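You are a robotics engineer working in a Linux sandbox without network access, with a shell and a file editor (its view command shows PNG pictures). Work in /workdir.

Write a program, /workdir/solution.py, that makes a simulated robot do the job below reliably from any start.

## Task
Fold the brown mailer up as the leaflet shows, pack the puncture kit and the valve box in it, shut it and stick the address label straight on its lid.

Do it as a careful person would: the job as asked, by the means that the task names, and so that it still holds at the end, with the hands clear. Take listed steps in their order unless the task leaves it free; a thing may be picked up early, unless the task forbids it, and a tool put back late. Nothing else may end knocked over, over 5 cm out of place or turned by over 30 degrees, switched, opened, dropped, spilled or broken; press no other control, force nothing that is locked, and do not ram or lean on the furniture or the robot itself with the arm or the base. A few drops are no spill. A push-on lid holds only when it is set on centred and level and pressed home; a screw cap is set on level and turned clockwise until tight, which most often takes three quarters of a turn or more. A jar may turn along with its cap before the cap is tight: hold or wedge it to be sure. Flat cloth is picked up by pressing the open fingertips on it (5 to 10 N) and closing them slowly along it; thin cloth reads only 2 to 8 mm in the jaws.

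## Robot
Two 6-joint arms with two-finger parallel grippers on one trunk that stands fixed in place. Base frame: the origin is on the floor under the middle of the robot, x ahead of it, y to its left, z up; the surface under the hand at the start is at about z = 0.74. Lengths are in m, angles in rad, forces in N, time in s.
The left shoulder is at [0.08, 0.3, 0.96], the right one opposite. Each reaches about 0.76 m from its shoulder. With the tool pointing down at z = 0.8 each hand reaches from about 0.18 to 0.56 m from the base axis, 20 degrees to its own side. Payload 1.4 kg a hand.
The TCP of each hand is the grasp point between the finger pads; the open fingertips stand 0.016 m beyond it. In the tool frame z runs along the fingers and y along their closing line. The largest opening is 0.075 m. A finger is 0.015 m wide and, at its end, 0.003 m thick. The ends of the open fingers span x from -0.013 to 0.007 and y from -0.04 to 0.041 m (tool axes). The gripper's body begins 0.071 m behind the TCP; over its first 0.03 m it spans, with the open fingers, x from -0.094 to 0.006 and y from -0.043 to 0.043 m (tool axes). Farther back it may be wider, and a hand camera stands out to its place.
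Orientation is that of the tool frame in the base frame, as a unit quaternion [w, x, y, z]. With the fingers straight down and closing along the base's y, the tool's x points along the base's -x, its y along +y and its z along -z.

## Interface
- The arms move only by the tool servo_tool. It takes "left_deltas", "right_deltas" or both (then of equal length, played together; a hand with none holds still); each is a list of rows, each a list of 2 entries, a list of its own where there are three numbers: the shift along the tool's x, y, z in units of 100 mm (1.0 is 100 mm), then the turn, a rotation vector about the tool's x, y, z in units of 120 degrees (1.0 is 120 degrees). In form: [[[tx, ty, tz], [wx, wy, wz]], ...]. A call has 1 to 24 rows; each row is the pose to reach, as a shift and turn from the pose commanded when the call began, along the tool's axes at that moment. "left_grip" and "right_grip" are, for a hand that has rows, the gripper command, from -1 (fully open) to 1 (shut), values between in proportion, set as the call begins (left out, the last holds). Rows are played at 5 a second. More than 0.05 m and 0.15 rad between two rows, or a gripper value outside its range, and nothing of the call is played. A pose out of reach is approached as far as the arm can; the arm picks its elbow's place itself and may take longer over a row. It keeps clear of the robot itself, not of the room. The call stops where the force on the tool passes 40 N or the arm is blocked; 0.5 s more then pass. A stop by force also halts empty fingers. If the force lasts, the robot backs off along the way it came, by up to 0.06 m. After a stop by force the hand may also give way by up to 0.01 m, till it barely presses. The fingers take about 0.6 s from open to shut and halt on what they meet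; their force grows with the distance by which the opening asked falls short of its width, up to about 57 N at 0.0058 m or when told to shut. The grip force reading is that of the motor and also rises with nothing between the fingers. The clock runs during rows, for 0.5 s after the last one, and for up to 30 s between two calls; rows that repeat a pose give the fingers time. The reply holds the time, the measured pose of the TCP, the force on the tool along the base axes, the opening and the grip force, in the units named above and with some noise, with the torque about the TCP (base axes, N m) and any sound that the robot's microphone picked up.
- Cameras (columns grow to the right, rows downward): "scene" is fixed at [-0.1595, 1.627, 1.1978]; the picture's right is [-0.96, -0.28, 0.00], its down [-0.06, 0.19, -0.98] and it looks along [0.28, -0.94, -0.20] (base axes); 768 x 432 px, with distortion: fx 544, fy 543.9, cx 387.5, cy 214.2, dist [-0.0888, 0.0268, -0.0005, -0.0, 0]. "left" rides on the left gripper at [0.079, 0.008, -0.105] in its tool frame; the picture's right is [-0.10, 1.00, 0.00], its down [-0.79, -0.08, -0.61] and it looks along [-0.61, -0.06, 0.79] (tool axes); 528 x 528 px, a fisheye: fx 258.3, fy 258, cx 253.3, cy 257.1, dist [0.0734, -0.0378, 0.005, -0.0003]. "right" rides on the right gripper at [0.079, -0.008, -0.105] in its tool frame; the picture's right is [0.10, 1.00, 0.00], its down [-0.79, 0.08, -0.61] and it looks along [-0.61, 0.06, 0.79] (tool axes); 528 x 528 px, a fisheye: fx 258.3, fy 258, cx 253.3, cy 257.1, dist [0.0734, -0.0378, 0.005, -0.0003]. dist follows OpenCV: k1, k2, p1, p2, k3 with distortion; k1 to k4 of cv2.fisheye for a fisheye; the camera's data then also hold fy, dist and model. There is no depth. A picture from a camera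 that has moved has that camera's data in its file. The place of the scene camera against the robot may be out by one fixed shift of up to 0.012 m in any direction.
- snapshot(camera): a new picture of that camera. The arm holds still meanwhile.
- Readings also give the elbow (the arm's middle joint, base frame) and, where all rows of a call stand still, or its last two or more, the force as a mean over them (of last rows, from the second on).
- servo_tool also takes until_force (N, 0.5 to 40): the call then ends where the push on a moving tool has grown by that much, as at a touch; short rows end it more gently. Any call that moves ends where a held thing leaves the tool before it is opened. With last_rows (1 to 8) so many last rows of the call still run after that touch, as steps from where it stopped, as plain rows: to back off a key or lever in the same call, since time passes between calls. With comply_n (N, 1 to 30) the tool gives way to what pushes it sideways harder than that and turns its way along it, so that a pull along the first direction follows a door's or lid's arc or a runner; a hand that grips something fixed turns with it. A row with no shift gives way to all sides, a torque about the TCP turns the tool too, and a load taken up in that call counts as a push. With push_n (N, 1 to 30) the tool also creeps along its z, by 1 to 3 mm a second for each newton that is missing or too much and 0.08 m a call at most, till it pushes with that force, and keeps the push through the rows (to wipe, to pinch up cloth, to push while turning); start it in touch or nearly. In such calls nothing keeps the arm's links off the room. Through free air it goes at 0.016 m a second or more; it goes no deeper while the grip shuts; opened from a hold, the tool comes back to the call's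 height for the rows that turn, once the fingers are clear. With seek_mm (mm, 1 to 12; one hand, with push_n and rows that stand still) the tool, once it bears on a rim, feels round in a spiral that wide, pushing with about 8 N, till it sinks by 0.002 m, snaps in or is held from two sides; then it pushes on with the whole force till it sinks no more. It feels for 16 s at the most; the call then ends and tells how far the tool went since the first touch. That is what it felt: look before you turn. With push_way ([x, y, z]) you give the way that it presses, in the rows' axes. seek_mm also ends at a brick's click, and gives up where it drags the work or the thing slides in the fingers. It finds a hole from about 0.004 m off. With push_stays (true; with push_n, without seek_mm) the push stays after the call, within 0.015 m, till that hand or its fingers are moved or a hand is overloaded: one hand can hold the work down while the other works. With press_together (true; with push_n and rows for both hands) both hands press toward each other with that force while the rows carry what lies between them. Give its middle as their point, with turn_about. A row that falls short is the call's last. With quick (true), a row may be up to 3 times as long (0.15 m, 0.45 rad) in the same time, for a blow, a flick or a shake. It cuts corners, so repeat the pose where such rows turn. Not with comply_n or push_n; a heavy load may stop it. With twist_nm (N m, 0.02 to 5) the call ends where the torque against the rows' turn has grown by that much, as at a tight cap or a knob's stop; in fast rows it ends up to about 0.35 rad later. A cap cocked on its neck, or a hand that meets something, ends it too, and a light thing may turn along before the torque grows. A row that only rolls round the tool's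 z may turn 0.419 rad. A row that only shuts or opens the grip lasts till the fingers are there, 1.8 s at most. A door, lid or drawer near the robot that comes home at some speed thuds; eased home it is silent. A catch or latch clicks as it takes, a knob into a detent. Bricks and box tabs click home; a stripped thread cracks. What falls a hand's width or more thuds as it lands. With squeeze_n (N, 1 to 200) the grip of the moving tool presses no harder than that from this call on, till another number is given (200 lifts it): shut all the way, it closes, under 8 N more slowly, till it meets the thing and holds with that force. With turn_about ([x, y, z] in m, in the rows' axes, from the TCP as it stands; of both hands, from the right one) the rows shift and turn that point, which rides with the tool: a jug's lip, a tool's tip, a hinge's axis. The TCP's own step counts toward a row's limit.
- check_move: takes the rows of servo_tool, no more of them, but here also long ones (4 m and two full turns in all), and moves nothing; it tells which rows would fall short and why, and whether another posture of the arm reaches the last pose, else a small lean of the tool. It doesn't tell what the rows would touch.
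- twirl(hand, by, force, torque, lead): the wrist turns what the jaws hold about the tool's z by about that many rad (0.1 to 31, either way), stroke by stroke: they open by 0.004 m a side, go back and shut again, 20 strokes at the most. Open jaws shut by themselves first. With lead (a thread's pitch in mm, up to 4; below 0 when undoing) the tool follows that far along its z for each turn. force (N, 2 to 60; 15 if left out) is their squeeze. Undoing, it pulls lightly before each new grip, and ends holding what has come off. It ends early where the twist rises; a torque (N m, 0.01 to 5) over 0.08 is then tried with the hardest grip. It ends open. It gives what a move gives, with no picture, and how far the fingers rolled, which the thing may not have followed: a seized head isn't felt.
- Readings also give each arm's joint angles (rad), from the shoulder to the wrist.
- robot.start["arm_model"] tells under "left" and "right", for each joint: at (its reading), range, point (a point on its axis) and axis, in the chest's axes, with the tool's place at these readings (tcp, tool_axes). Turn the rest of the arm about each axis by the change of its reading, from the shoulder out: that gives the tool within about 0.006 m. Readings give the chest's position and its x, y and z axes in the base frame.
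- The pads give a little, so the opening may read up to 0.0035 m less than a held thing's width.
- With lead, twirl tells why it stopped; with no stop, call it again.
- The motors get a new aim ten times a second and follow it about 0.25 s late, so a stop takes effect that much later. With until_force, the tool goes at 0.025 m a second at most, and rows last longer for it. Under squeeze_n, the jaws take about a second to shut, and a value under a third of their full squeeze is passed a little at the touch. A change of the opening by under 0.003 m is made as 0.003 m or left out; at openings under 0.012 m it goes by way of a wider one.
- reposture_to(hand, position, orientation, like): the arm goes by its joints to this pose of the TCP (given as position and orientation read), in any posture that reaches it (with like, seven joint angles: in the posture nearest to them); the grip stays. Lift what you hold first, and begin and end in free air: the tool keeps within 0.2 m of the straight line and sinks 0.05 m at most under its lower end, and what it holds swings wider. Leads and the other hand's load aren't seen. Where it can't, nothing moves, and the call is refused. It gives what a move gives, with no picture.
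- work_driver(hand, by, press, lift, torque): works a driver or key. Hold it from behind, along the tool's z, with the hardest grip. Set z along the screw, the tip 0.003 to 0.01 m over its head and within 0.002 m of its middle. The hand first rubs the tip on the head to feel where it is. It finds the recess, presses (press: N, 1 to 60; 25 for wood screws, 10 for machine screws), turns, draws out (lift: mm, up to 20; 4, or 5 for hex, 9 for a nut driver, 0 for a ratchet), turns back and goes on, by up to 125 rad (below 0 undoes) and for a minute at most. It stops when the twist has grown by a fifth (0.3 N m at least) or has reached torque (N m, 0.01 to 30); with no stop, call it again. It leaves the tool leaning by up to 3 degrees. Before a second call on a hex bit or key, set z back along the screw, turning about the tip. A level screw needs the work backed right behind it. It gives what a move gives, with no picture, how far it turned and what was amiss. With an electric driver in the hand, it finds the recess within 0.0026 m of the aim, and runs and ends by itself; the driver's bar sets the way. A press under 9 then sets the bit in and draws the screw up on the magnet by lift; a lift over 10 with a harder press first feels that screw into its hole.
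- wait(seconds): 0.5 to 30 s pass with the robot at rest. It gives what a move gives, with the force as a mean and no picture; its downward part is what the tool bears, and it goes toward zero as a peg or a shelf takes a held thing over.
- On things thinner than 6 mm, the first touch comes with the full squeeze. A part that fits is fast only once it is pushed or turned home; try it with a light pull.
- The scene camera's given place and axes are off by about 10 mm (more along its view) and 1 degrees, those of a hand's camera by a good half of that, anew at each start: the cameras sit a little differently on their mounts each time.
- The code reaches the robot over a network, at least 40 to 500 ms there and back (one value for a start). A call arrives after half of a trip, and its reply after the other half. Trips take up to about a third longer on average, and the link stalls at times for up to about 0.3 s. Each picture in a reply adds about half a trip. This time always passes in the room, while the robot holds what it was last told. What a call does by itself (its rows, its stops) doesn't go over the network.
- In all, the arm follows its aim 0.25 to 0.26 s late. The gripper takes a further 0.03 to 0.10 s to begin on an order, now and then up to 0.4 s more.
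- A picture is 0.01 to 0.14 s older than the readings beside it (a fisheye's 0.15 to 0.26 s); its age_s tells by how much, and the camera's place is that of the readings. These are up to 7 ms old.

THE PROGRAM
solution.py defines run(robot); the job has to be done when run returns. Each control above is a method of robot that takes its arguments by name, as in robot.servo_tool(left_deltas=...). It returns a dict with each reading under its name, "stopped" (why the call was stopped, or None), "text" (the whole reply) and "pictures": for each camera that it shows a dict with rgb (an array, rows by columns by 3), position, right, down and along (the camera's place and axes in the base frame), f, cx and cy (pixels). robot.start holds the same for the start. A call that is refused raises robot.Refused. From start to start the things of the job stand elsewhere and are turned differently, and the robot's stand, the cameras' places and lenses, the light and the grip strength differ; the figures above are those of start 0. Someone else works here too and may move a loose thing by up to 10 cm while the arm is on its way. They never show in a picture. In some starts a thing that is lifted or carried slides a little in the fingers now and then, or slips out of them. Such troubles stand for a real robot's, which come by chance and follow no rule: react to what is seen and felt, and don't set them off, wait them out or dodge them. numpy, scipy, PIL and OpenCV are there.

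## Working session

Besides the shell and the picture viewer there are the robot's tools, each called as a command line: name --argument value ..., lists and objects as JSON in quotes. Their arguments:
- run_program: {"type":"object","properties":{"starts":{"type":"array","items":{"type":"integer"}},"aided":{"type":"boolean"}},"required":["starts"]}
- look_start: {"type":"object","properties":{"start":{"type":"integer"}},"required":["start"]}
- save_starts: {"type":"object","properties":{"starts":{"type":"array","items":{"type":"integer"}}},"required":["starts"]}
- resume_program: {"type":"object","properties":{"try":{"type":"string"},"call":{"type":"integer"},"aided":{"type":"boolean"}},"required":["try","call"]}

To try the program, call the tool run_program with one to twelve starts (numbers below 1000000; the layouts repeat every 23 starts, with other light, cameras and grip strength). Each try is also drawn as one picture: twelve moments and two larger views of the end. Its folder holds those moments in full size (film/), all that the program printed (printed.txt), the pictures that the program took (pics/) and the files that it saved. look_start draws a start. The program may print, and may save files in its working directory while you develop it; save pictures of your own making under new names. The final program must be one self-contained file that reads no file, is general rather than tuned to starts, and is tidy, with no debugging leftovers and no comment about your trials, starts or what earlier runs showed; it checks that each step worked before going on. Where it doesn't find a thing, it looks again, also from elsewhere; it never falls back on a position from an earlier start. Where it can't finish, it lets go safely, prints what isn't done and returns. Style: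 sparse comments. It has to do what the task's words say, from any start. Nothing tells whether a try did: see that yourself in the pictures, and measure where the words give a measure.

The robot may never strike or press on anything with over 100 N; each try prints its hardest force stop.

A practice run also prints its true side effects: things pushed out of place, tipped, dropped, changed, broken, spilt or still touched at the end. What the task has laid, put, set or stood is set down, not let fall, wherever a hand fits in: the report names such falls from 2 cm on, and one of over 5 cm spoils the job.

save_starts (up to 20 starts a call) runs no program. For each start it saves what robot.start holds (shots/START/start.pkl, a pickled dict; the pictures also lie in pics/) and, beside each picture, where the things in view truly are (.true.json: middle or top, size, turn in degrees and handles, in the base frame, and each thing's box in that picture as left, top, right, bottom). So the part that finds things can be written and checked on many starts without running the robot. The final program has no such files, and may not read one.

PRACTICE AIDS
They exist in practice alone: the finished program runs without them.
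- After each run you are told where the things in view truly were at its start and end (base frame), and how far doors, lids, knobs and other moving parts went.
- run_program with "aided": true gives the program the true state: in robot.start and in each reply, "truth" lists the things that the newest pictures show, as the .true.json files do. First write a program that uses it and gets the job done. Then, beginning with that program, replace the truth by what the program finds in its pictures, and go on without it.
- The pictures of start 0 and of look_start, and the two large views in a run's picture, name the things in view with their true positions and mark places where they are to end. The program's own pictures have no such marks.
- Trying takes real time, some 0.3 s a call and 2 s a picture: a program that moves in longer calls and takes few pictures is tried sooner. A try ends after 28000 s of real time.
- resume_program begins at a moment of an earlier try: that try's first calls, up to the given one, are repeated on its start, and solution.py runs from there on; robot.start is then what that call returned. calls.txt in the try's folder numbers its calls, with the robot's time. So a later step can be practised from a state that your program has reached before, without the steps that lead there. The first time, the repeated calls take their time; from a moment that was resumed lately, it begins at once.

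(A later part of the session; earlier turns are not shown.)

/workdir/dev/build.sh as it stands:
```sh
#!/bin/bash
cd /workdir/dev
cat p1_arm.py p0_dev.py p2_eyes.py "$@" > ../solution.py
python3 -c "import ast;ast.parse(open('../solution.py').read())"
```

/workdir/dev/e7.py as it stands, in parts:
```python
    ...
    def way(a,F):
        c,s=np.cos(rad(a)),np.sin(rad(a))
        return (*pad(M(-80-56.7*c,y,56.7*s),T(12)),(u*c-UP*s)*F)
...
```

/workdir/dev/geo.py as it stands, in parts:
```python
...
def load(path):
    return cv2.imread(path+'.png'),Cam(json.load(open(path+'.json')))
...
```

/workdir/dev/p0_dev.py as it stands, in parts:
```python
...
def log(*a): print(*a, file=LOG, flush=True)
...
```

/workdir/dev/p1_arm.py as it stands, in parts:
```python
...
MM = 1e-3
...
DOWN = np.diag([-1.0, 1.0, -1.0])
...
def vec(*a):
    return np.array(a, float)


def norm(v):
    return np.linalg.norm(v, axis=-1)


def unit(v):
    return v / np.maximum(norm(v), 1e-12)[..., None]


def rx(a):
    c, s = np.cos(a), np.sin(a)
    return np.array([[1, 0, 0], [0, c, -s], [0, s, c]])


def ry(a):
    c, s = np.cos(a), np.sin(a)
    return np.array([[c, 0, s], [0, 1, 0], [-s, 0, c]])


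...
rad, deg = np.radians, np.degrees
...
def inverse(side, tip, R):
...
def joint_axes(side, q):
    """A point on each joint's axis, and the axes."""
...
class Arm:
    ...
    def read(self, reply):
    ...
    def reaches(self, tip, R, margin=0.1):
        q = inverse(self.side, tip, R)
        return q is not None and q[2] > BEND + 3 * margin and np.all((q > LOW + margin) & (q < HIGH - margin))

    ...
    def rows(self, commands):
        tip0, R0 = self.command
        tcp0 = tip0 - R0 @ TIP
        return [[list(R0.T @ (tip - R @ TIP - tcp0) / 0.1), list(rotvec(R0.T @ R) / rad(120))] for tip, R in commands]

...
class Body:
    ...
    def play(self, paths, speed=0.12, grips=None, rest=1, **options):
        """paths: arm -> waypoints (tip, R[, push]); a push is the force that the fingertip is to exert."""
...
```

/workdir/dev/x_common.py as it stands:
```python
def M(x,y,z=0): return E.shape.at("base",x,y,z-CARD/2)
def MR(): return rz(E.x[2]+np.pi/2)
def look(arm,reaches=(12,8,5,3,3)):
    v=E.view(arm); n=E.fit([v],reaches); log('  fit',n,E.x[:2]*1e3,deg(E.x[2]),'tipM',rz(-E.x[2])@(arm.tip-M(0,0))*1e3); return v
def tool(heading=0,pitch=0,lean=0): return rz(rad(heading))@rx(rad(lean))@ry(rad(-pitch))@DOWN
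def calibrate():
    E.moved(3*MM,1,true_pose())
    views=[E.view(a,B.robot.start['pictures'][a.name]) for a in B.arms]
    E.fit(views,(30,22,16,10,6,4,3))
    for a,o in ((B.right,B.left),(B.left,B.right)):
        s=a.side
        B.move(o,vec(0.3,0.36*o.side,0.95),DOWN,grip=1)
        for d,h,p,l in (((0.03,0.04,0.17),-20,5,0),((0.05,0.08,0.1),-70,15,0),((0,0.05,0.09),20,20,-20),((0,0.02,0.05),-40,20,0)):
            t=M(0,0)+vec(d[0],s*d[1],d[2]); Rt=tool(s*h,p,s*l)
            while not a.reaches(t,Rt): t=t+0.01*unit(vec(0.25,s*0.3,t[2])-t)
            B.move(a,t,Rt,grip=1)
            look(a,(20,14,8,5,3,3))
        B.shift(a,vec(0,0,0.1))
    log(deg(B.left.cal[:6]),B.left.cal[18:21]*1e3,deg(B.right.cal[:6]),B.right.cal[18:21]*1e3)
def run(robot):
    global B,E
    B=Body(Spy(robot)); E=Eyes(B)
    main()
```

```bash
cd /workdir/dev; python3 lay.py; python3 - <<'E'
import json
for s in range(20):
    seen={}
    for c in ['scene','left','right']:
        for t in json.load(open(f'/workdir/shots/{s}/pics/000_{c}.true.json'))['things']: seen[t['name']]=t
    print(s,*[f"{n.split()[-1]}({seen[n]['centre'][0]:.2f},{seen[n]['centre'][1]:.2f},{seen[n]['yaw']:.0f})" for n in ('brown mailer','puncture kit','valve box','address label') if n in seen])
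E
```

```text
0 mailer(0.35,0.09,-104) kit(0.23,0.36,91) box(0.43,0.35,-11) label(0.43,-0.12,-107)
1 mailer(0.33,-0.01,-65) kit(0.22,0.39,50) box(0.38,0.34,1) label(0.36,-0.28,-78)
2 mailer(0.44,0.11,-68) kit(0.39,0.40,-130) box(0.53,0.40,-53) label(0.33,-0.15,-68)
3 mailer(0.56,-0.01,70) kit(0.24,0.24,178) box(0.47,0.22,-49) label(0.25,-0.42,-81)
4 mailer(0.34,0.02,-61) kit(0.25,0.32,49) box(0.40,0.27,-140) label(0.46,-0.26,-76)
5 mailer(0.30,0.09,-167) kit(0.27,0.28,99) box(0.47,0.36,43) label(0.41,-0.29,-63)
6 mailer(0.34,0.12,-109) kit(0.36,0.40,-168) box(0.49,0.38,126) label(0.51,-0.21,-69)
7 mailer(0.56,0.01,84) kit(0.36,0.24,126) box(0.37,0.36,16) label(0.30,-0.22,-65)
8 mailer(0.36,0.07,-108) kit(0.31,0.43,-42) box(0.32,0.33,-172) label(0.33,-0.23,-127)
9 mailer(0.56,0.15,114) kit(0.40,0.39,-67) box(0.61,0.39,19) label(0.53,-0.19,-80)
10 mailer(0.29,-0.01,-76) kit(0.27,0.33,-108) box(0.44,0.35,3) label(0.36,-0.33,-101)
11 mailer(0.42,0.07,-54) kit(0.52,0.36,-148) box(0.39,0.42,-23) label(0.34,-0.28,-100)
12 mailer(0.48,-0.09,126) kit(0.38,0.34,-10) box(0.42,0.18,121) label(0.37,-0.43,-92)
13 mailer(0.39,-0.02,-42) kit(0.25,0.29,168) box(0.40,0.38,95) label(0.32,-0.33,-114)
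14 mailer(0.36,0.11,-132) kit(0.26,0.46,-169) box(0.32,0.34,156) label(0.37,-0.27,-68)
15 mailer(0.44,0.05,-153) kit(0.39,0.25,-8) box(0.51,0.30,96) label(0.33,-0.21,-91)
16 mailer(0.46,-0.03,-147) kit(0.29,0.21,-99) box(0.39,0.23,23) label(0.51,-0.40,-62)
17 mailer(0.37,0.13,158) kit(0.24,0.41,-143) box(0.38,0.35,74) label(0.27,-0.23,-117)
18 mailer(0.37,0.10,163) kit(0.33,0.41,132) box(0.48,0.40,-118) label(0.43,-0.25,-115)
19 mailer(0.46,0.02,153) kit(0.22,0.22,170) box(0.26,0.34,-77) label(0.32,-0.37,-106)
```

View /workdir/tmp/a.png

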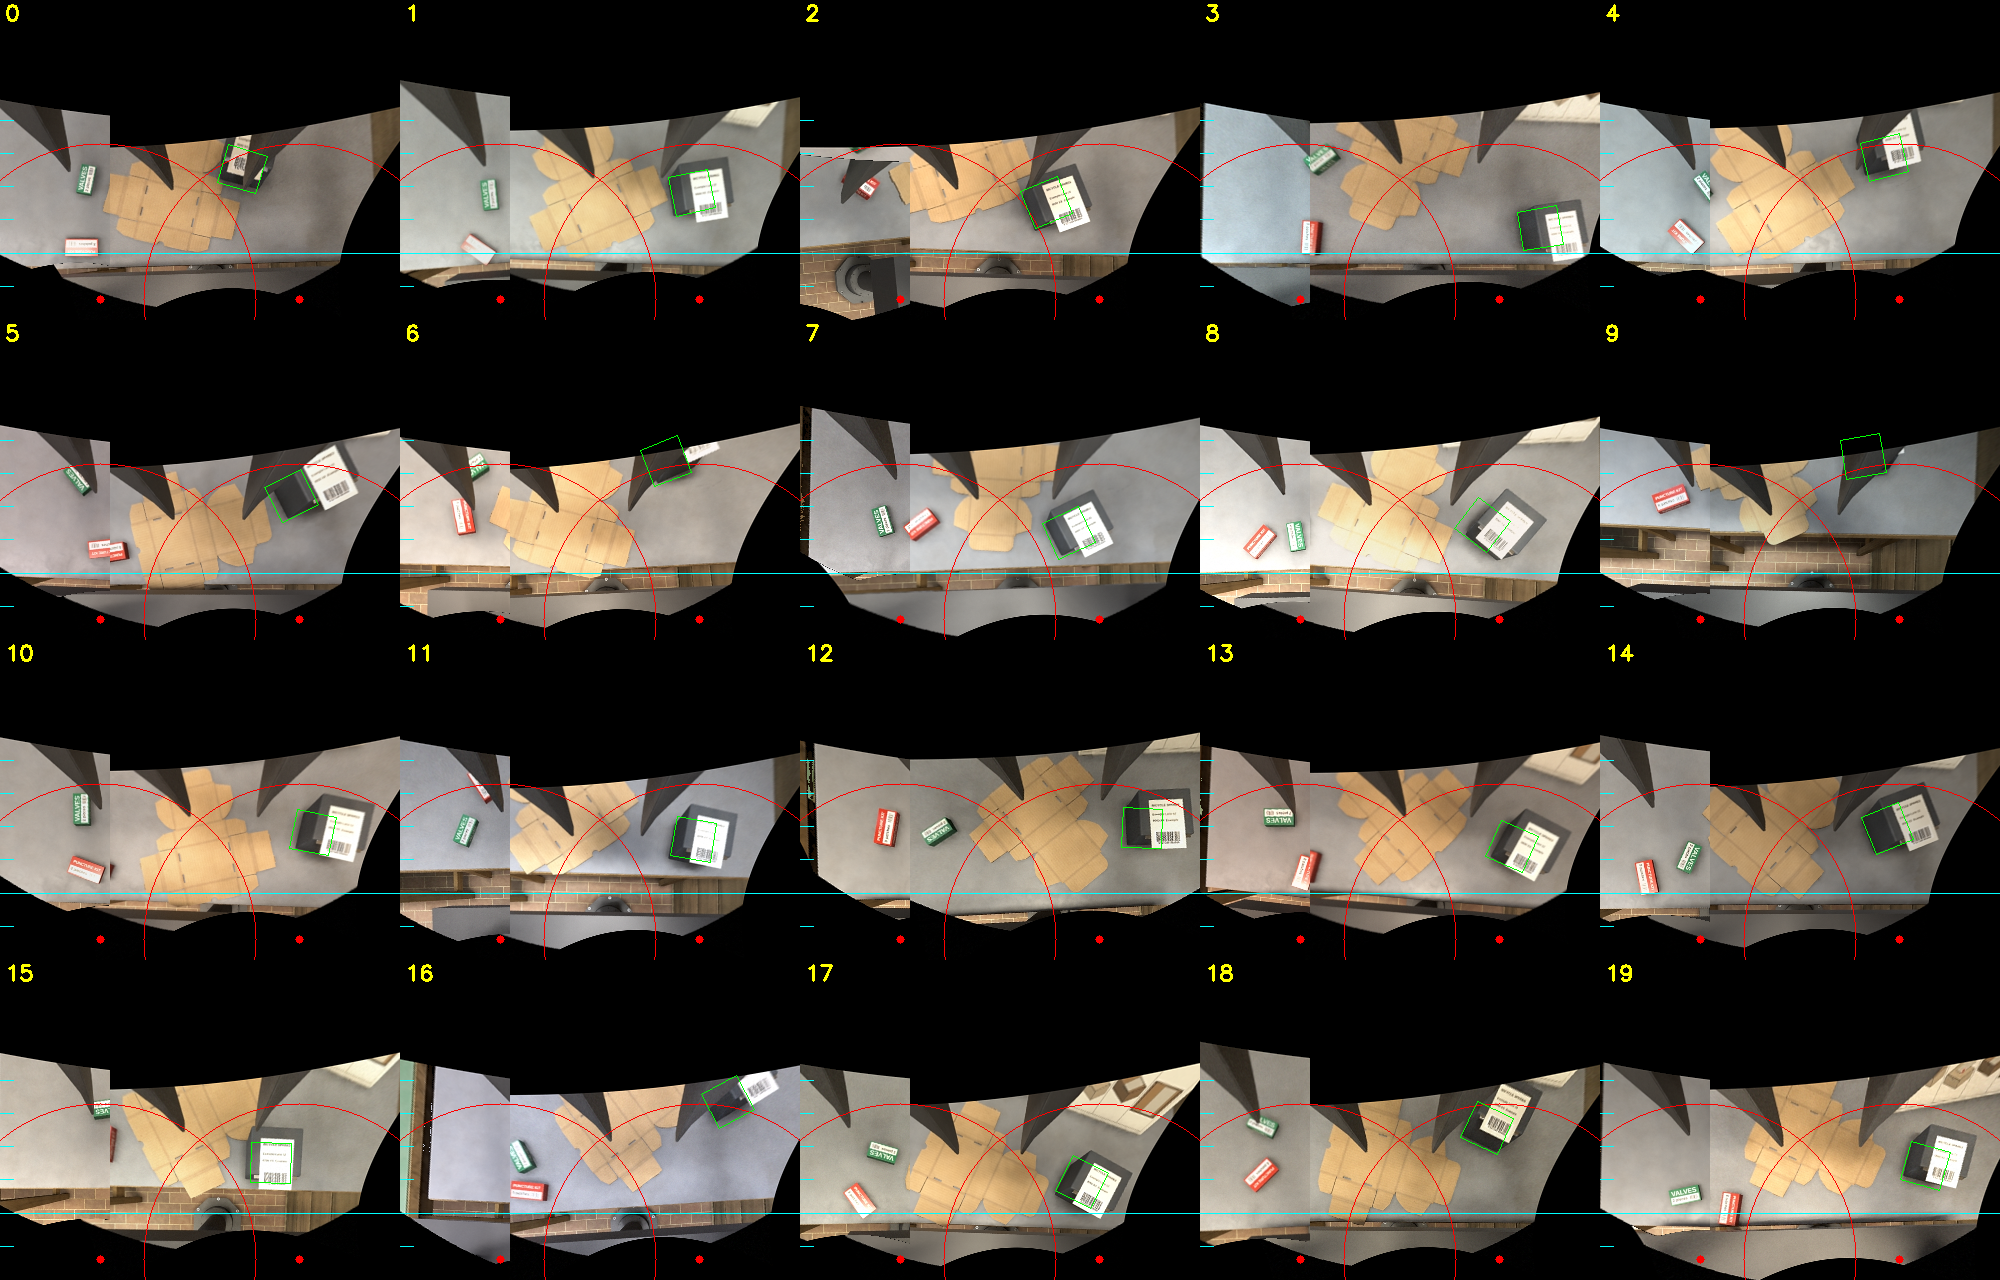

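```bash
cd /workdir
python3 - <<'E'
import cv2,numpy as np
a=cv2.imread('runs/014_start6/pics/110_scene.png')[0:330,200:540]
b=cv2.imread('shots/13/pics/000_scene.png')
c=cv2.imread('shots/17/pics/000_scene.png')
a=cv2.resize(a,(890,864),interpolation=cv2.INTER_CUBIC)
cv2.imwrite('tmp/a.png',np.hstack([a,np.vstack([b,c])]))
E
```

```text
(no output)
```

View /workdir/tmp/a.png

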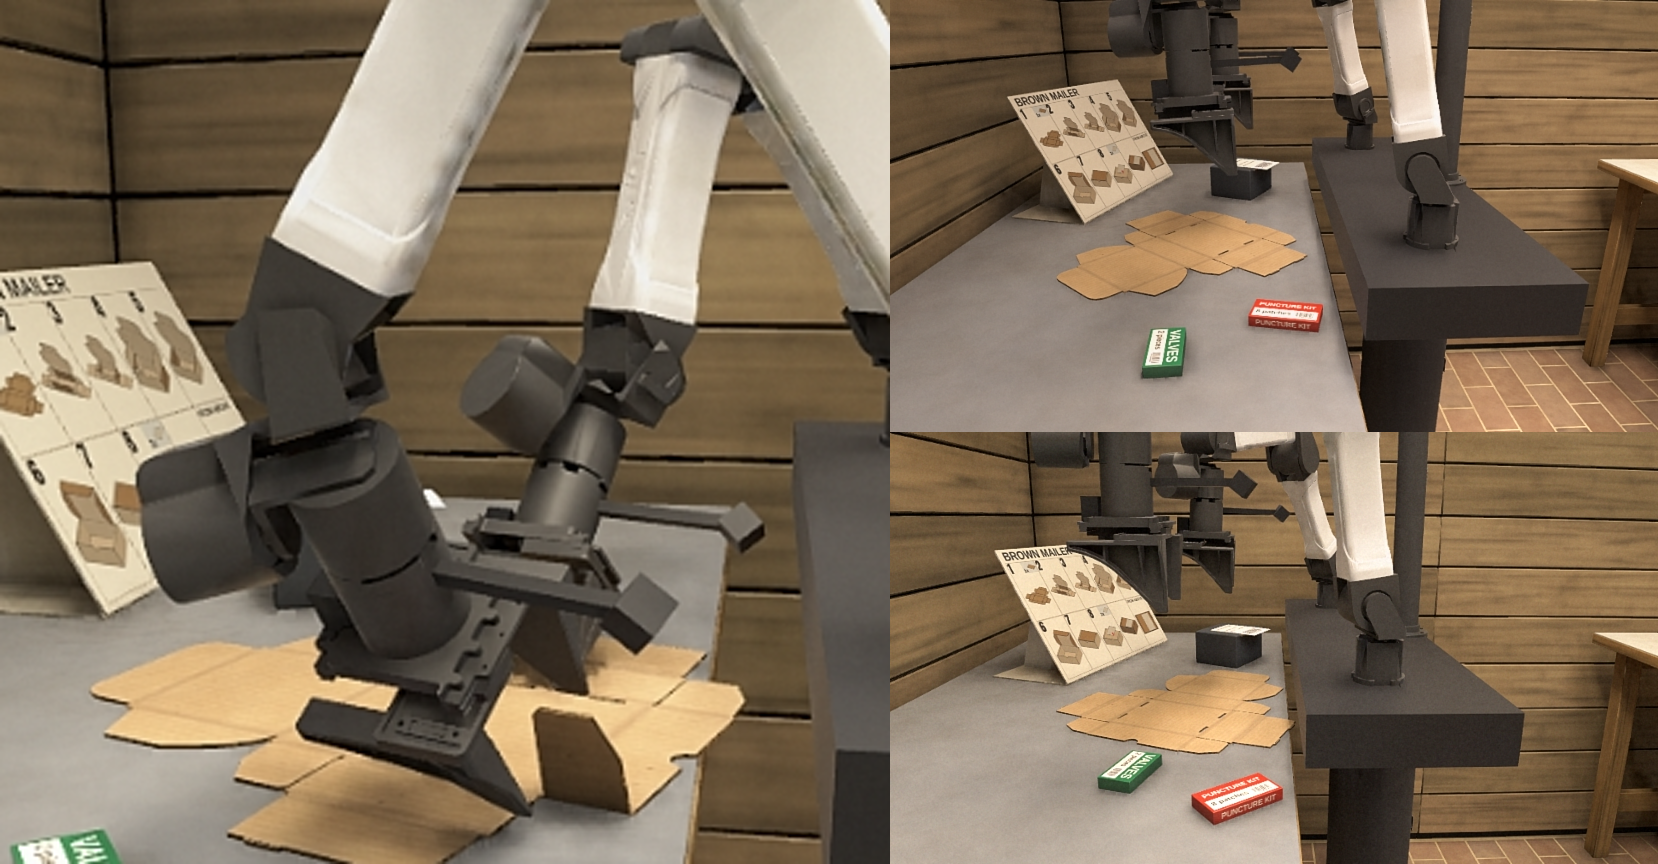

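```bash
cd /workdir/dev; cat > e8.py <<'E'
def main():
    L,R=B.left,B.right
    rng=np.random.default_rng(0); out=[]
    for grip in (1,-1):
        B.play({L:[(vec(0.3,0.3,0.95),DOWN)],R:[(vec(0.3,-0.3,0.95),DOWN)]},grips={L:grip,R:grip})
        for n in range(170):
            while True:
                mode=n%4
                RL=tool(rng.uniform(-140,70),rng.uniform(-10,35),0); RL=rx(rad(-rng.uniform(-5,40)))@RL
                RR=tool(rng.uniform(-70,140),rng.uniform(-10,35),0); RR=rx(rad(rng.uniform(-5,40)))@RR
                pR=vec(rng.uniform(.3,.42),rng.uniform(-.08,0),rng.uniform(.80,.86))
                p1=pR+vec(rng.uniform(-.07,.07),-0.02,rng.uniform(-.05,.05)); p0=p1+vec(0,.3,0)
                if mode==0:
                    pR,RR=R.command; RL=ry(rad(-rng.uniform(-10,45)))@RL; p1=vec(.16,rng.uniform(0,.25),rng.uniform(.745,.82)); p0=p1+vec(.24,0,0)
                if L.reaches(p0,RL) and L.reaches(p1,RL) and R.reaches(pR,RR): break
            r=B.robot.check_move(left_deltas=L.rows([(p0,RL),(p0,RL),(p1,RL)]),right_deltas=R.rows([R.command,(pR,RR),(pR,RR)]))
            out.append((grip,mode,p0,p1,RL,pR,RR,{k:v for k,v in r.items() if k!='pictures'}))
            if n<8: log(r['text'],list(r))
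    pickle.dump(out,open('probe.pkl','wb'))
E
./build.sh x_common.py e8.py
```

```text
(no output)
```

run_program --starts '[6]'

```text
start 6: the program ran to its end; ended at 31 s after 342 calls; force stops 0; side effects: none; picture: runs/016_start6/film.png
truly, at the start (base frame, m): brown mailer middle [0.34, 0.121, 0.741], turned -109.0 degrees; puncture kit middle [0.359, 0.399, 0.748], turned -168.0 degrees; brown mailer inside top [0.344, 0.12, 0.743], turned -109.0 degrees; valve box middle [0.493, 0.376, 0.748], turned 126.0 degrees; address label middle [0.512, -0.208, 0.815], turned -69.0 degrees; brown mailer right outer wall middle [0.304, 0.016, 0.741], turned to 0.0 degrees (shut 90.0, open 0.0); brown mailer right wall top middle [0.294, -0.013, 0.741], turned to 0.0 degrees (shut 90.0, open 0.0); brown mailer right front ear middle [0.223, 0.048, 0.741], turned to -0.0 degrees (shut 90.0, open 0.0); brown mailer right inner wall middle [0.285, -0.042, 0.741], turned to 0.0 degrees (shut 90.0, open 0.0); brown mailer left front ear middle [0.292, 0.251, 0.741], turned to -0.0 degrees (shut 90.0, open 0.0); brown mailer right back ear middle [0.389, -0.009, 0.741], turned to 0.0 degrees (shut 90.0, open 0.0); brown mailer front wall middle [0.256, 0.15, 0.741], turned to 0.0 degrees (shut 90.0, open 0.0); brown mailer left wall top middle [0.386, 0.255, 0.741], turned to 0.0 degrees (shut 90.0, open 0.0); brown mailer left outer wall middle [0.376, 0.226, 0.741], turned to 0.0 degrees (shut 90.0, open 0.0); brown mailer left inner wall middle [0.396, 0.284, 0.741], turned to 0.0 degrees (shut 90.0, open 0.0); brown mailer back wall middle [0.425, 0.092, 0.741], turned to -0.0 degrees (shut 90.0, open 0.0)
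truly, at the end (base frame, m): brown mailer middle [0.34, 0.121, 0.741], turned -109.0 degrees; puncture kit middle [0.359, 0.399, 0.748], turned -168.0 degrees; brown mailer inside top [0.344, 0.12, 0.743], turned -109.0 degrees; valve box middle [0.493, 0.376, 0.748], turned 126.0 degrees; address label middle [0.512, -0.208, 0.815], turned -69.0 degrees; brown mailer left front ear middle [0.292, 0.251, 0.741], turned to -0.0 degrees (shut 90.0, open 0.0); brown mailer left inner wall middle [0.396, 0.284, 0.741], turned to 0.0 degrees (shut 90.0, open 0.0); brown mailer left wall top middle [0.386, 0.255, 0.741], turned to 0.0 degrees (shut 90.0, open 0.0); brown mailer left outer wall middle [0.376, 0.226, 0.741], turned to 0.0 degrees (shut 90.0, open 0.0); brown mailer front wall middle [0.256, 0.15, 0.741], turned to 0.0 degrees (shut 90.0, open 0.0); brown mailer left back ear middle [0.458, 0.194, 0.741], turned to 0.0 degrees (shut 90.0, open 0.0); label feeder middle [0.536, -0.198, 0.777], turned -69.0 degrees; brown mailer back wall middle [0.425, 0.092, 0.741], turned to -0.0 degrees (shut 90.0, open 0.0); brown mailer right inner wall middle [0.285, -0.042, 0.741], turned to 0.0 degrees (shut 90.0, open 0.0); brown mailer right front ear middle [0.223, 0.048, 0.741], turned to -0.0 degrees (shut 90.0, open 0.0); brown mailer left lid wing middle [0.538, 0.151, 0.741], turned to 0.0 degrees (shut 90.0, open 0.0)
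truly, parts that move: brown mailer right outer wall turns from 90 (shut) to 0 (open) degrees: 0 at the start, 0 to 0 on the way, 0 at the end; brown mailer right wall top turns from 90 (shut) to 0 (open) degrees: 0 at the start, 0 to 0 on the way, 0 at the end; brown mailer right front ear turns from 90 (shut) to 0 (open) degrees: -0 at the start, -0 to -0 on the way, -0 at the end; brown mailer right inner wall turns from 90 (shut) to 0 (open) degrees: 0 at the start, 0 to 0 on the way, 0 at the end; brown mailer left front ear turns from 90 (shut) to 0 (open) degrees: -0 at the start, -0 to -0 on the way, -0 at the end; brown mailer right back ear turns from 90 (shut) to 0 (open) degrees: 0 at the start, 0 to 0 on the way, 0 at the end; brown mailer front wall turns from 90 (shut) to 0 (open) degrees: 0 at the start, 0 to 0 on the way, 0 at the end; brown mailer left wall top turns from 90 (shut) to 0 (open) degrees: 0 at the start, 0 to 0 on the way, 0 at the end
```

```bash
cd /workdir; head -30 runs/016_start6/log.txt | cut -c1-600
```

```text
1 l [300.  299.5 209.2] e [ 0.  -0.5 -0.8] F [-2. -1. -1.] g 0.0 
1 r [ 299.2 -299.   210.5] e [-0.8  1.   0.5] F [-2. -0. -1.] g 0.0 
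left hand would fall short: row 3 (row 3: the arm would meet the robot's body; short by 0.006 m and 0.0 rad; no clear posture reaches the last pose from here; it does with the tool turned by [-0.157, 0.209, 0.035] rad about the base axes) ['stopped', 'text', 'left hand would fall short', 'pictures']
left hand would fall short: row 3 (row 3: the arm would meet the other arm; short by 0.017 m and 0.0 rad; another posture of the arm reaches the last pose) ['stopped', 'text', 'left hand would fall short', 'pictures']
every row is in reach ['stopped', 'text', 'every row is in reach', 'pictures']
every row is in reach ['stopped', 'text', 'every row is in reach', 'pictures']
left hand would fall short: row 3 (row 3: the arm would meet the robot's body; short by 0.01 m and 0.0 rad; no clear posture reaches the last pose from here) ['stopped', 'text', 'left hand would fall short', 'pictures']
left hand would fall short: row 3 (row 3: the arm would meet the other arm; short by 0.129 m and 0.0 rad; another posture of the arm reaches the last pose) ['stopped', 'text', 'left hand would fall short', 'pictures']
every row is in reach ['stopped', 'text', 'every row is in reach', 'pictures']
every row is in reach ['stopped', 'text', 'every row is in reach', 'pictures']
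172 l [301.  300.6 209.5] e [ 1.   0.6 -0.5] F [-2. -0.  0.] g 74.9 
172 r [ 299.8 -300.   210.7] e [-0.2  0.   0.7] F [-1.  0. -0.] g 74.6 
left hand would fall short: row 3 (row 3: the arm would meet the robot's body; short by 0.066 m and 0.0 rad; no clear posture reaches the last pose from here) ['stopped', 'text', 'left hand would fall short', 'pictures']
left hand would fall short: row 3 (row 3: the arm would meet the other arm; short by 0.078 m and 0.0 rad; another posture of the arm reaches the last pose) ['stopped', 'text', 'left hand would fall short', 'pictures']
left hand would fall short: row 3 (row 3: the arm would meet the other arm; short by 0.024 m and 0.0 rad; another posture of the arm reaches the last pose) ['stopped', 'text', 'left hand would fall short', 'pictures']
every row is in reach ['stopped', 'text', 'every row is in reach', 'pictures']
left hand would fall short: row 3 (row 3: the arm would meet the robot's body; short by 0.015 m and 0.0 rad; no clear posture reaches the last pose from here) ['stopped', 'text', 'left hand would fall short', 'pictures']
left hand would fall short: row 3 (row 3: the arm would meet the other arm; short by 0.09 m and 0.0 rad; another posture of the arm reaches the last pose) ['stopped', 'text', 'left hand would fall short', 'pictures']
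left hand would fall short: row 3 (row 3: the arm would meet the other arm; short by 0.014 m and 0.0 rad; another posture of the arm reaches the last pose) ['stopped', 'text', 'left hand would fall short', 'pictures']
left hand would fall short: row 3 (row 3: the arm would meet the other arm; short by 0.067 m and 0.0 rad; another posture of the arm reaches the last pose) ['stopped', 'text', 'left hand would fall short', 'pictures']
```

```bash
cd /workdir/dev; cat > fitcol.py <<'E'
exec(open('p1_arm.py').read())
import pickle,re
np.set_printoptions(precision=1,suppress=True,linewidth=200)
D=pickle.load(open('../runs/016_start6/probe.pkl','rb'))
def parts(side,tip,R,gap):
    q=inverse(side,tip,R); pts,ax=joint_axes(side,q)
    out={}
    def T(l): a=np.array(l,float); return np.c_[tip+a[:,:3]@R.T*MM,a[:,3]*MM]
    f=[]
    for s in (1,-1):
        for x,y,z,r in ((0,2,-4,4),(0,3,-15,6),(-10,3,-22,6),(-2,6,-32,8),(-20,5,-36,7),(-4,10,-50,10),(-22,9,-52,9),(-40,6,-50,8),(-6,13,-72,13),(-30,13,-72,13),(-55,10,-70,11),(-72,8,-72,9),(-87,6,-76,7)):
            f.append((x,s*(gap/2+y),z,r))
    out['finger']=T(f)
    out['body']=T([(x,y,-102,15) for x in (-79,-56,-32,-9) for y in (-28,0,28)])
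    out['cyl']=T([(-44,0,z,29) for z in (-135,-160,-185)])
    out['cam']=T([(91,side*8,-135,17),(60,side*8,-137,8),(30,side*8,-139,8),(0,side*8,-141,8)])
    w=pts[4]; A=-side*ax[4]
    out['motor']=np.array([[*(w+A*d),0.033] for d in (0.045,0.062)])
    out['j4']=np.array([[*pts[3],0.036],[*(pts[3]+w)/2,0.034]])
    out['fore']=np.array([[*(pts[3]+(pts[2]-pts[3])*t),0.035] for t in np.linspace(.1,1,10)])
    return out
def dist(a,b): return (norm(a[:,None,:3]-b[None,:,:3])-a[:,None,3]-b[None,:,3]).min()
def shelf(a):
    d=np.maximum(np.abs(a[:,:3]-[0,0,0.8615])-[0.15,0.42,0.0315],0); return (norm(d)-a[:,3]).min()
res={}
for grip,mode,p0,p1,RL,pR,RR,r in D:
    t=r['text']; gap=0 if grip>0 else 75
    m=re.match(r"left hand would fall short: row 3 \(row 3: (.*?); short by ([\d.]+) m and ([\d.]+)",t)
    if 'every row' in t: p=p1; why='free'
    elif m and 'right hand' not in t: p=p1+unit(p0-p1)*float(m.group(2)); why=m.group(1)[-10:]
    else: continue
    a=parts(1,p,RL,gap); b=parts(-1,pR,RR,gap)
    if mode==0: d,k=min((shelf(a[k]),k) for k in a)
    else: d,k=min((dist(a[k],b[l]),'-'.join(sorted((k,l)))) for k in a for l in b)
    res.setdefault((why,k,grip),[]).append(d*1e3)
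for k in sorted(res): print(k,np.sort(res[k]).round().astype(int)[:14 if k[0]!='free' else 5])
E
python3 fitcol.py
```

```text
(' other arm', 'body-body', -1) [-25 -19 -19 -10 -10]
(' other arm', 'body-body', 1) [-21 -20 -19 -17 -17 -13  -9  -7  -3  -3  -1   0   1   2]
(' other arm', 'body-cam', -1) [-18 -15]
(' other arm', 'body-cam', 1) [-18  -6]
(' other arm', 'body-cyl', 1) [37]
(' other arm', 'body-finger', -1) [-22 -21 -21 -21 -21 -20 -19 -19 -19 -18 -18 -18 -18 -17]
(' other arm', 'body-finger', 1) [-19 -18 -18 -16 -15 -15 -14 -14 -12 -12 -11 -11 -10 -10]
(' other arm', 'cam-cam', 1) [-16   0]
(' other arm', 'cam-cyl', -1) [-33 -22 -16  -3]
(' other arm', 'cam-cyl', 1) [1]
(' other arm', 'cam-finger', -1) [-10  14]
(' other arm', 'finger-finger', -1) [-17 -13 -13 -13 -13 -12 -12 -12 -11 -11 -11 -11 -10 -10]
(' other arm', 'finger-finger', 1) [-17 -17 -16 -15 -14 -12   6]
(' other arm', 'fore-j4', 1) [-8]
("bot's body", 'body', 1) [-12  -9  -7  -5  -5   1   2   5   6   7  14]
("bot's body", 'cam', -1) [-17 -17 -17  -9  -8  -8  -5  -5  -4  -3  -2   3   4   7]
("bot's body", 'cam', 1) [-17 -17 -16 -15 -13 -11  -8  -7  -2   1   1   7  10  10]
("bot's body", 'finger', -1) [-6 -2  3  9 12 14 15 16 17 18 20 22 22 24]
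("bot's body", 'finger', 1) [-9  3]
("bot's body", 'j4', -1) [5]
("bot's body", 'j4', 1) [13]
("bot's body", 'motor', -1) [-33 -24 -20 -16 -15   5   6  10  17  22]
("bot's body", 'motor', 1) [-33 -21 -14 -11  -9  -8  -5  -4   5   8   9  13]
('free', 'body-body', -1) [-24 -12  -9]
('free', 'body-body', 1) [-24 -21 -18 -18 -18]
('free', 'body-cam', -1) [-21  -8  -6]
('free', 'body-cam', 1) [-14  27]
('free', 'body-finger', -1) [-19 -18 -16 -16 -16]
('free', 'body-finger', 1) [-20 -14 -13 -13 -11]
('free', 'cam-cam', 1) [-18  -8]
('free', 'finger-finger', -1) [-17 -16 -15 -12 -12]
('free', 'finger-finger', 1) [-17 -16 -11 -11 -10]
```

```bash
cd /workdir/dev; cat >> fitcol.py <<'E'
print()
allp={}
for grip,mode,p0,p1,RL,pR,RR,r in D:
    t=r['text']; gap=0 if grip>0 else 75
    m=re.match(r"left hand would fall short: row 3 \(row 3: (.*?); short by ([\d.]+) m and ([\d.]+)",t)
    if 'every row' in t: p=p1; why='free'
    elif m and 'right hand' not in t: p=p1+unit(p0-p1)*float(m.group(2)); why='stop'
    else: continue
    a=parts(1,p,RL,gap); b=parts(-1,pR,RR,gap)
    if mode==0:
        for k in a: allp.setdefault(('shelf',k,why),[]).append(shelf(a[k])*1e3)
    else:
        for k in a:
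            for l in b: allp.setdefault((*sorted((k,l)),why),[]).append(dist(a[k],b[l])*1e3)
for k in sorted(allp):
    v=np.sort(allp[k]).round().astype(int)
    if v[0]<50: print(k,v[:12])
E
python3 fitcol.py | sed -n '/^$/,$p'
```

```text
('body', 'body', 'free') [-24 -24 -21 -18 -18 -18 -18 -16 -15 -15 -14 -12]
('body', 'body', 'stop') [-25 -21 -20 -19 -19 -19 -17 -17 -17 -16 -15 -14]
('body', 'cam', 'free') [-21 -14  -8  -6  -3  -3   2   9  11  13  15  15]
('body', 'cam', 'stop') [-18 -18 -15 -15 -10  -8  -6  -6  -4  -4   1   3]
('body', 'cyl', 'free') [-12 -12 -11  -7  -3   1   3   7   7   7   8   9]
('body', 'cyl', 'stop') [-10 -10  -9  -8  -5   1   1   1   2   3   4   6]
('body', 'finger', 'free') [-20 -19 -19 -18 -17 -16 -16 -16 -16 -15 -15 -15]
('body', 'finger', 'stop') [-22 -21 -21 -21 -21 -20 -19 -19 -19 -19 -18 -18]
('body', 'j4', 'free') [37 39 40 43 44 46 48 49 50 51 52 54]
('body', 'j4', 'stop') [26 27 34 35 36 36 37 37 41 42 43 44]
('body', 'motor', 'free') [12 16 26 27 30 31 35 38 38 40 42 44]
('body', 'motor', 'stop') [ 9 16 23 25 26 29 29 30 31 32 33 33]
('cam', 'cam', 'free') [-18  -8  -2   7  20  22  29  33  44  54  54  60]
('cam', 'cam', 'stop') [-16 -11  -6   0   0   0   6   7   9  13  14  19]
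('cam', 'cyl', 'free') [-8  3 10 11 11 14 16 17 21 23 27 31]
('cam', 'cyl', 'stop') [-33 -22 -16  -8  -7  -3  -2   1   3   4  16  19]
('cam', 'finger', 'free') [-15  -6  -5   3  13  15  17  17  19  20  23  23]
('cam', 'finger', 'stop') [-10 -10  -6  -3   5   8  11  12  13  13  13  14]
('cam', 'fore', 'free') [36 40 59 60 64 64 79 83 87 90 90 92]
('cam', 'fore', 'stop') [32 33 40 43 47 59 60 64 66 68 68 70]
('cam', 'j4', 'free') [18 19 21 29 36 43 46 47 47 48 51 52]
('cam', 'j4', 'stop') [ 1  8 10 15 18 22 23 28 30 39 39 42]
('cam', 'motor', 'free') [ 2  5  6 15 17 22 22 26 29 38 44 44]
('cam', 'motor', 'stop') [-1  2  6  8  8 12 18 19 19 20 21 22]
('cyl', 'cyl', 'free') [22 28 30 34 37 40 41 45 45 46 49 49]
('cyl', 'cyl', 'stop') [24 30 31 32 33 38 38 39 39 40 40 40]
('cyl', 'finger', 'free') [-20 -17 -15 -12  -7  -2  -2   1   1   2   3   3]
('cyl', 'finger', 'stop') [-15 -15 -12 -10  -9  -6  -6  -6  -6  -5  -5  -5]
('cyl', 'fore', 'stop') [38 77 77 80 81 81 82 82 83 85 85 86]
('cyl', 'motor', 'free') [43 49 67 68 68 69 69 72 73 75 75 76]
('cyl', 'motor', 'stop') [18 49 52 56 61 64 65 65 66 66 67 67]
('finger', 'finger', 'free') [-17 -17 -16 -16 -16 -15 -15 -15 -14 -13 -12 -12]
('finger', 'finger', 'stop') [-17 -17 -17 -16 -16 -15 -15 -15 -14 -14 -14 -13]
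('finger', 'j4', 'free') [38 40 42 43 50 51 52 52 52 54 55 56]
('finger', 'j4', 'stop') [30 33 35 38 41 42 42 42 44 45 46 47]
('finger', 'motor', 'free') [14 23 26 28 29 29 30 34 36 37 38 40]
('finger', 'motor', 'stop') [ 9 15 19 23 28 29 29 30 32 35 36 36]
('fore', 'fore', 'stop') [16 86 87 90 93 94 94 95 95 96 97 97]
('fore', 'j4', 'stop') [-8 68 68 71 74 74 74 75 75 76 76 78]
('shelf', 'body', 'stop') [-12  -9  -7  -5  -5  -3  -1   1   1   1   2   5]
('shelf', 'cam', 'stop') [-17 -17 -17 -17 -17 -16 -15 -13 -11  -9  -8  -8]
('shelf', 'cyl', 'stop') [-8 -8 -2 16 17 17 18 24 24 25 25 26]
('shelf', 'finger', 'stop') [-9 -6 -2  0  1  2  2  3  3  5  6  6]
('shelf', 'fore', 'stop') [14 18 46 53 58 74 75 79 80 87 91 92]
('shelf', 'j4', 'stop') [ 3  5 12 13 20 20 31 32 37 37 38 42]
('shelf', 'motor', 'stop') [-33 -33 -24 -21 -20 -17 -16 -15 -14 -11  -9  -8]
```

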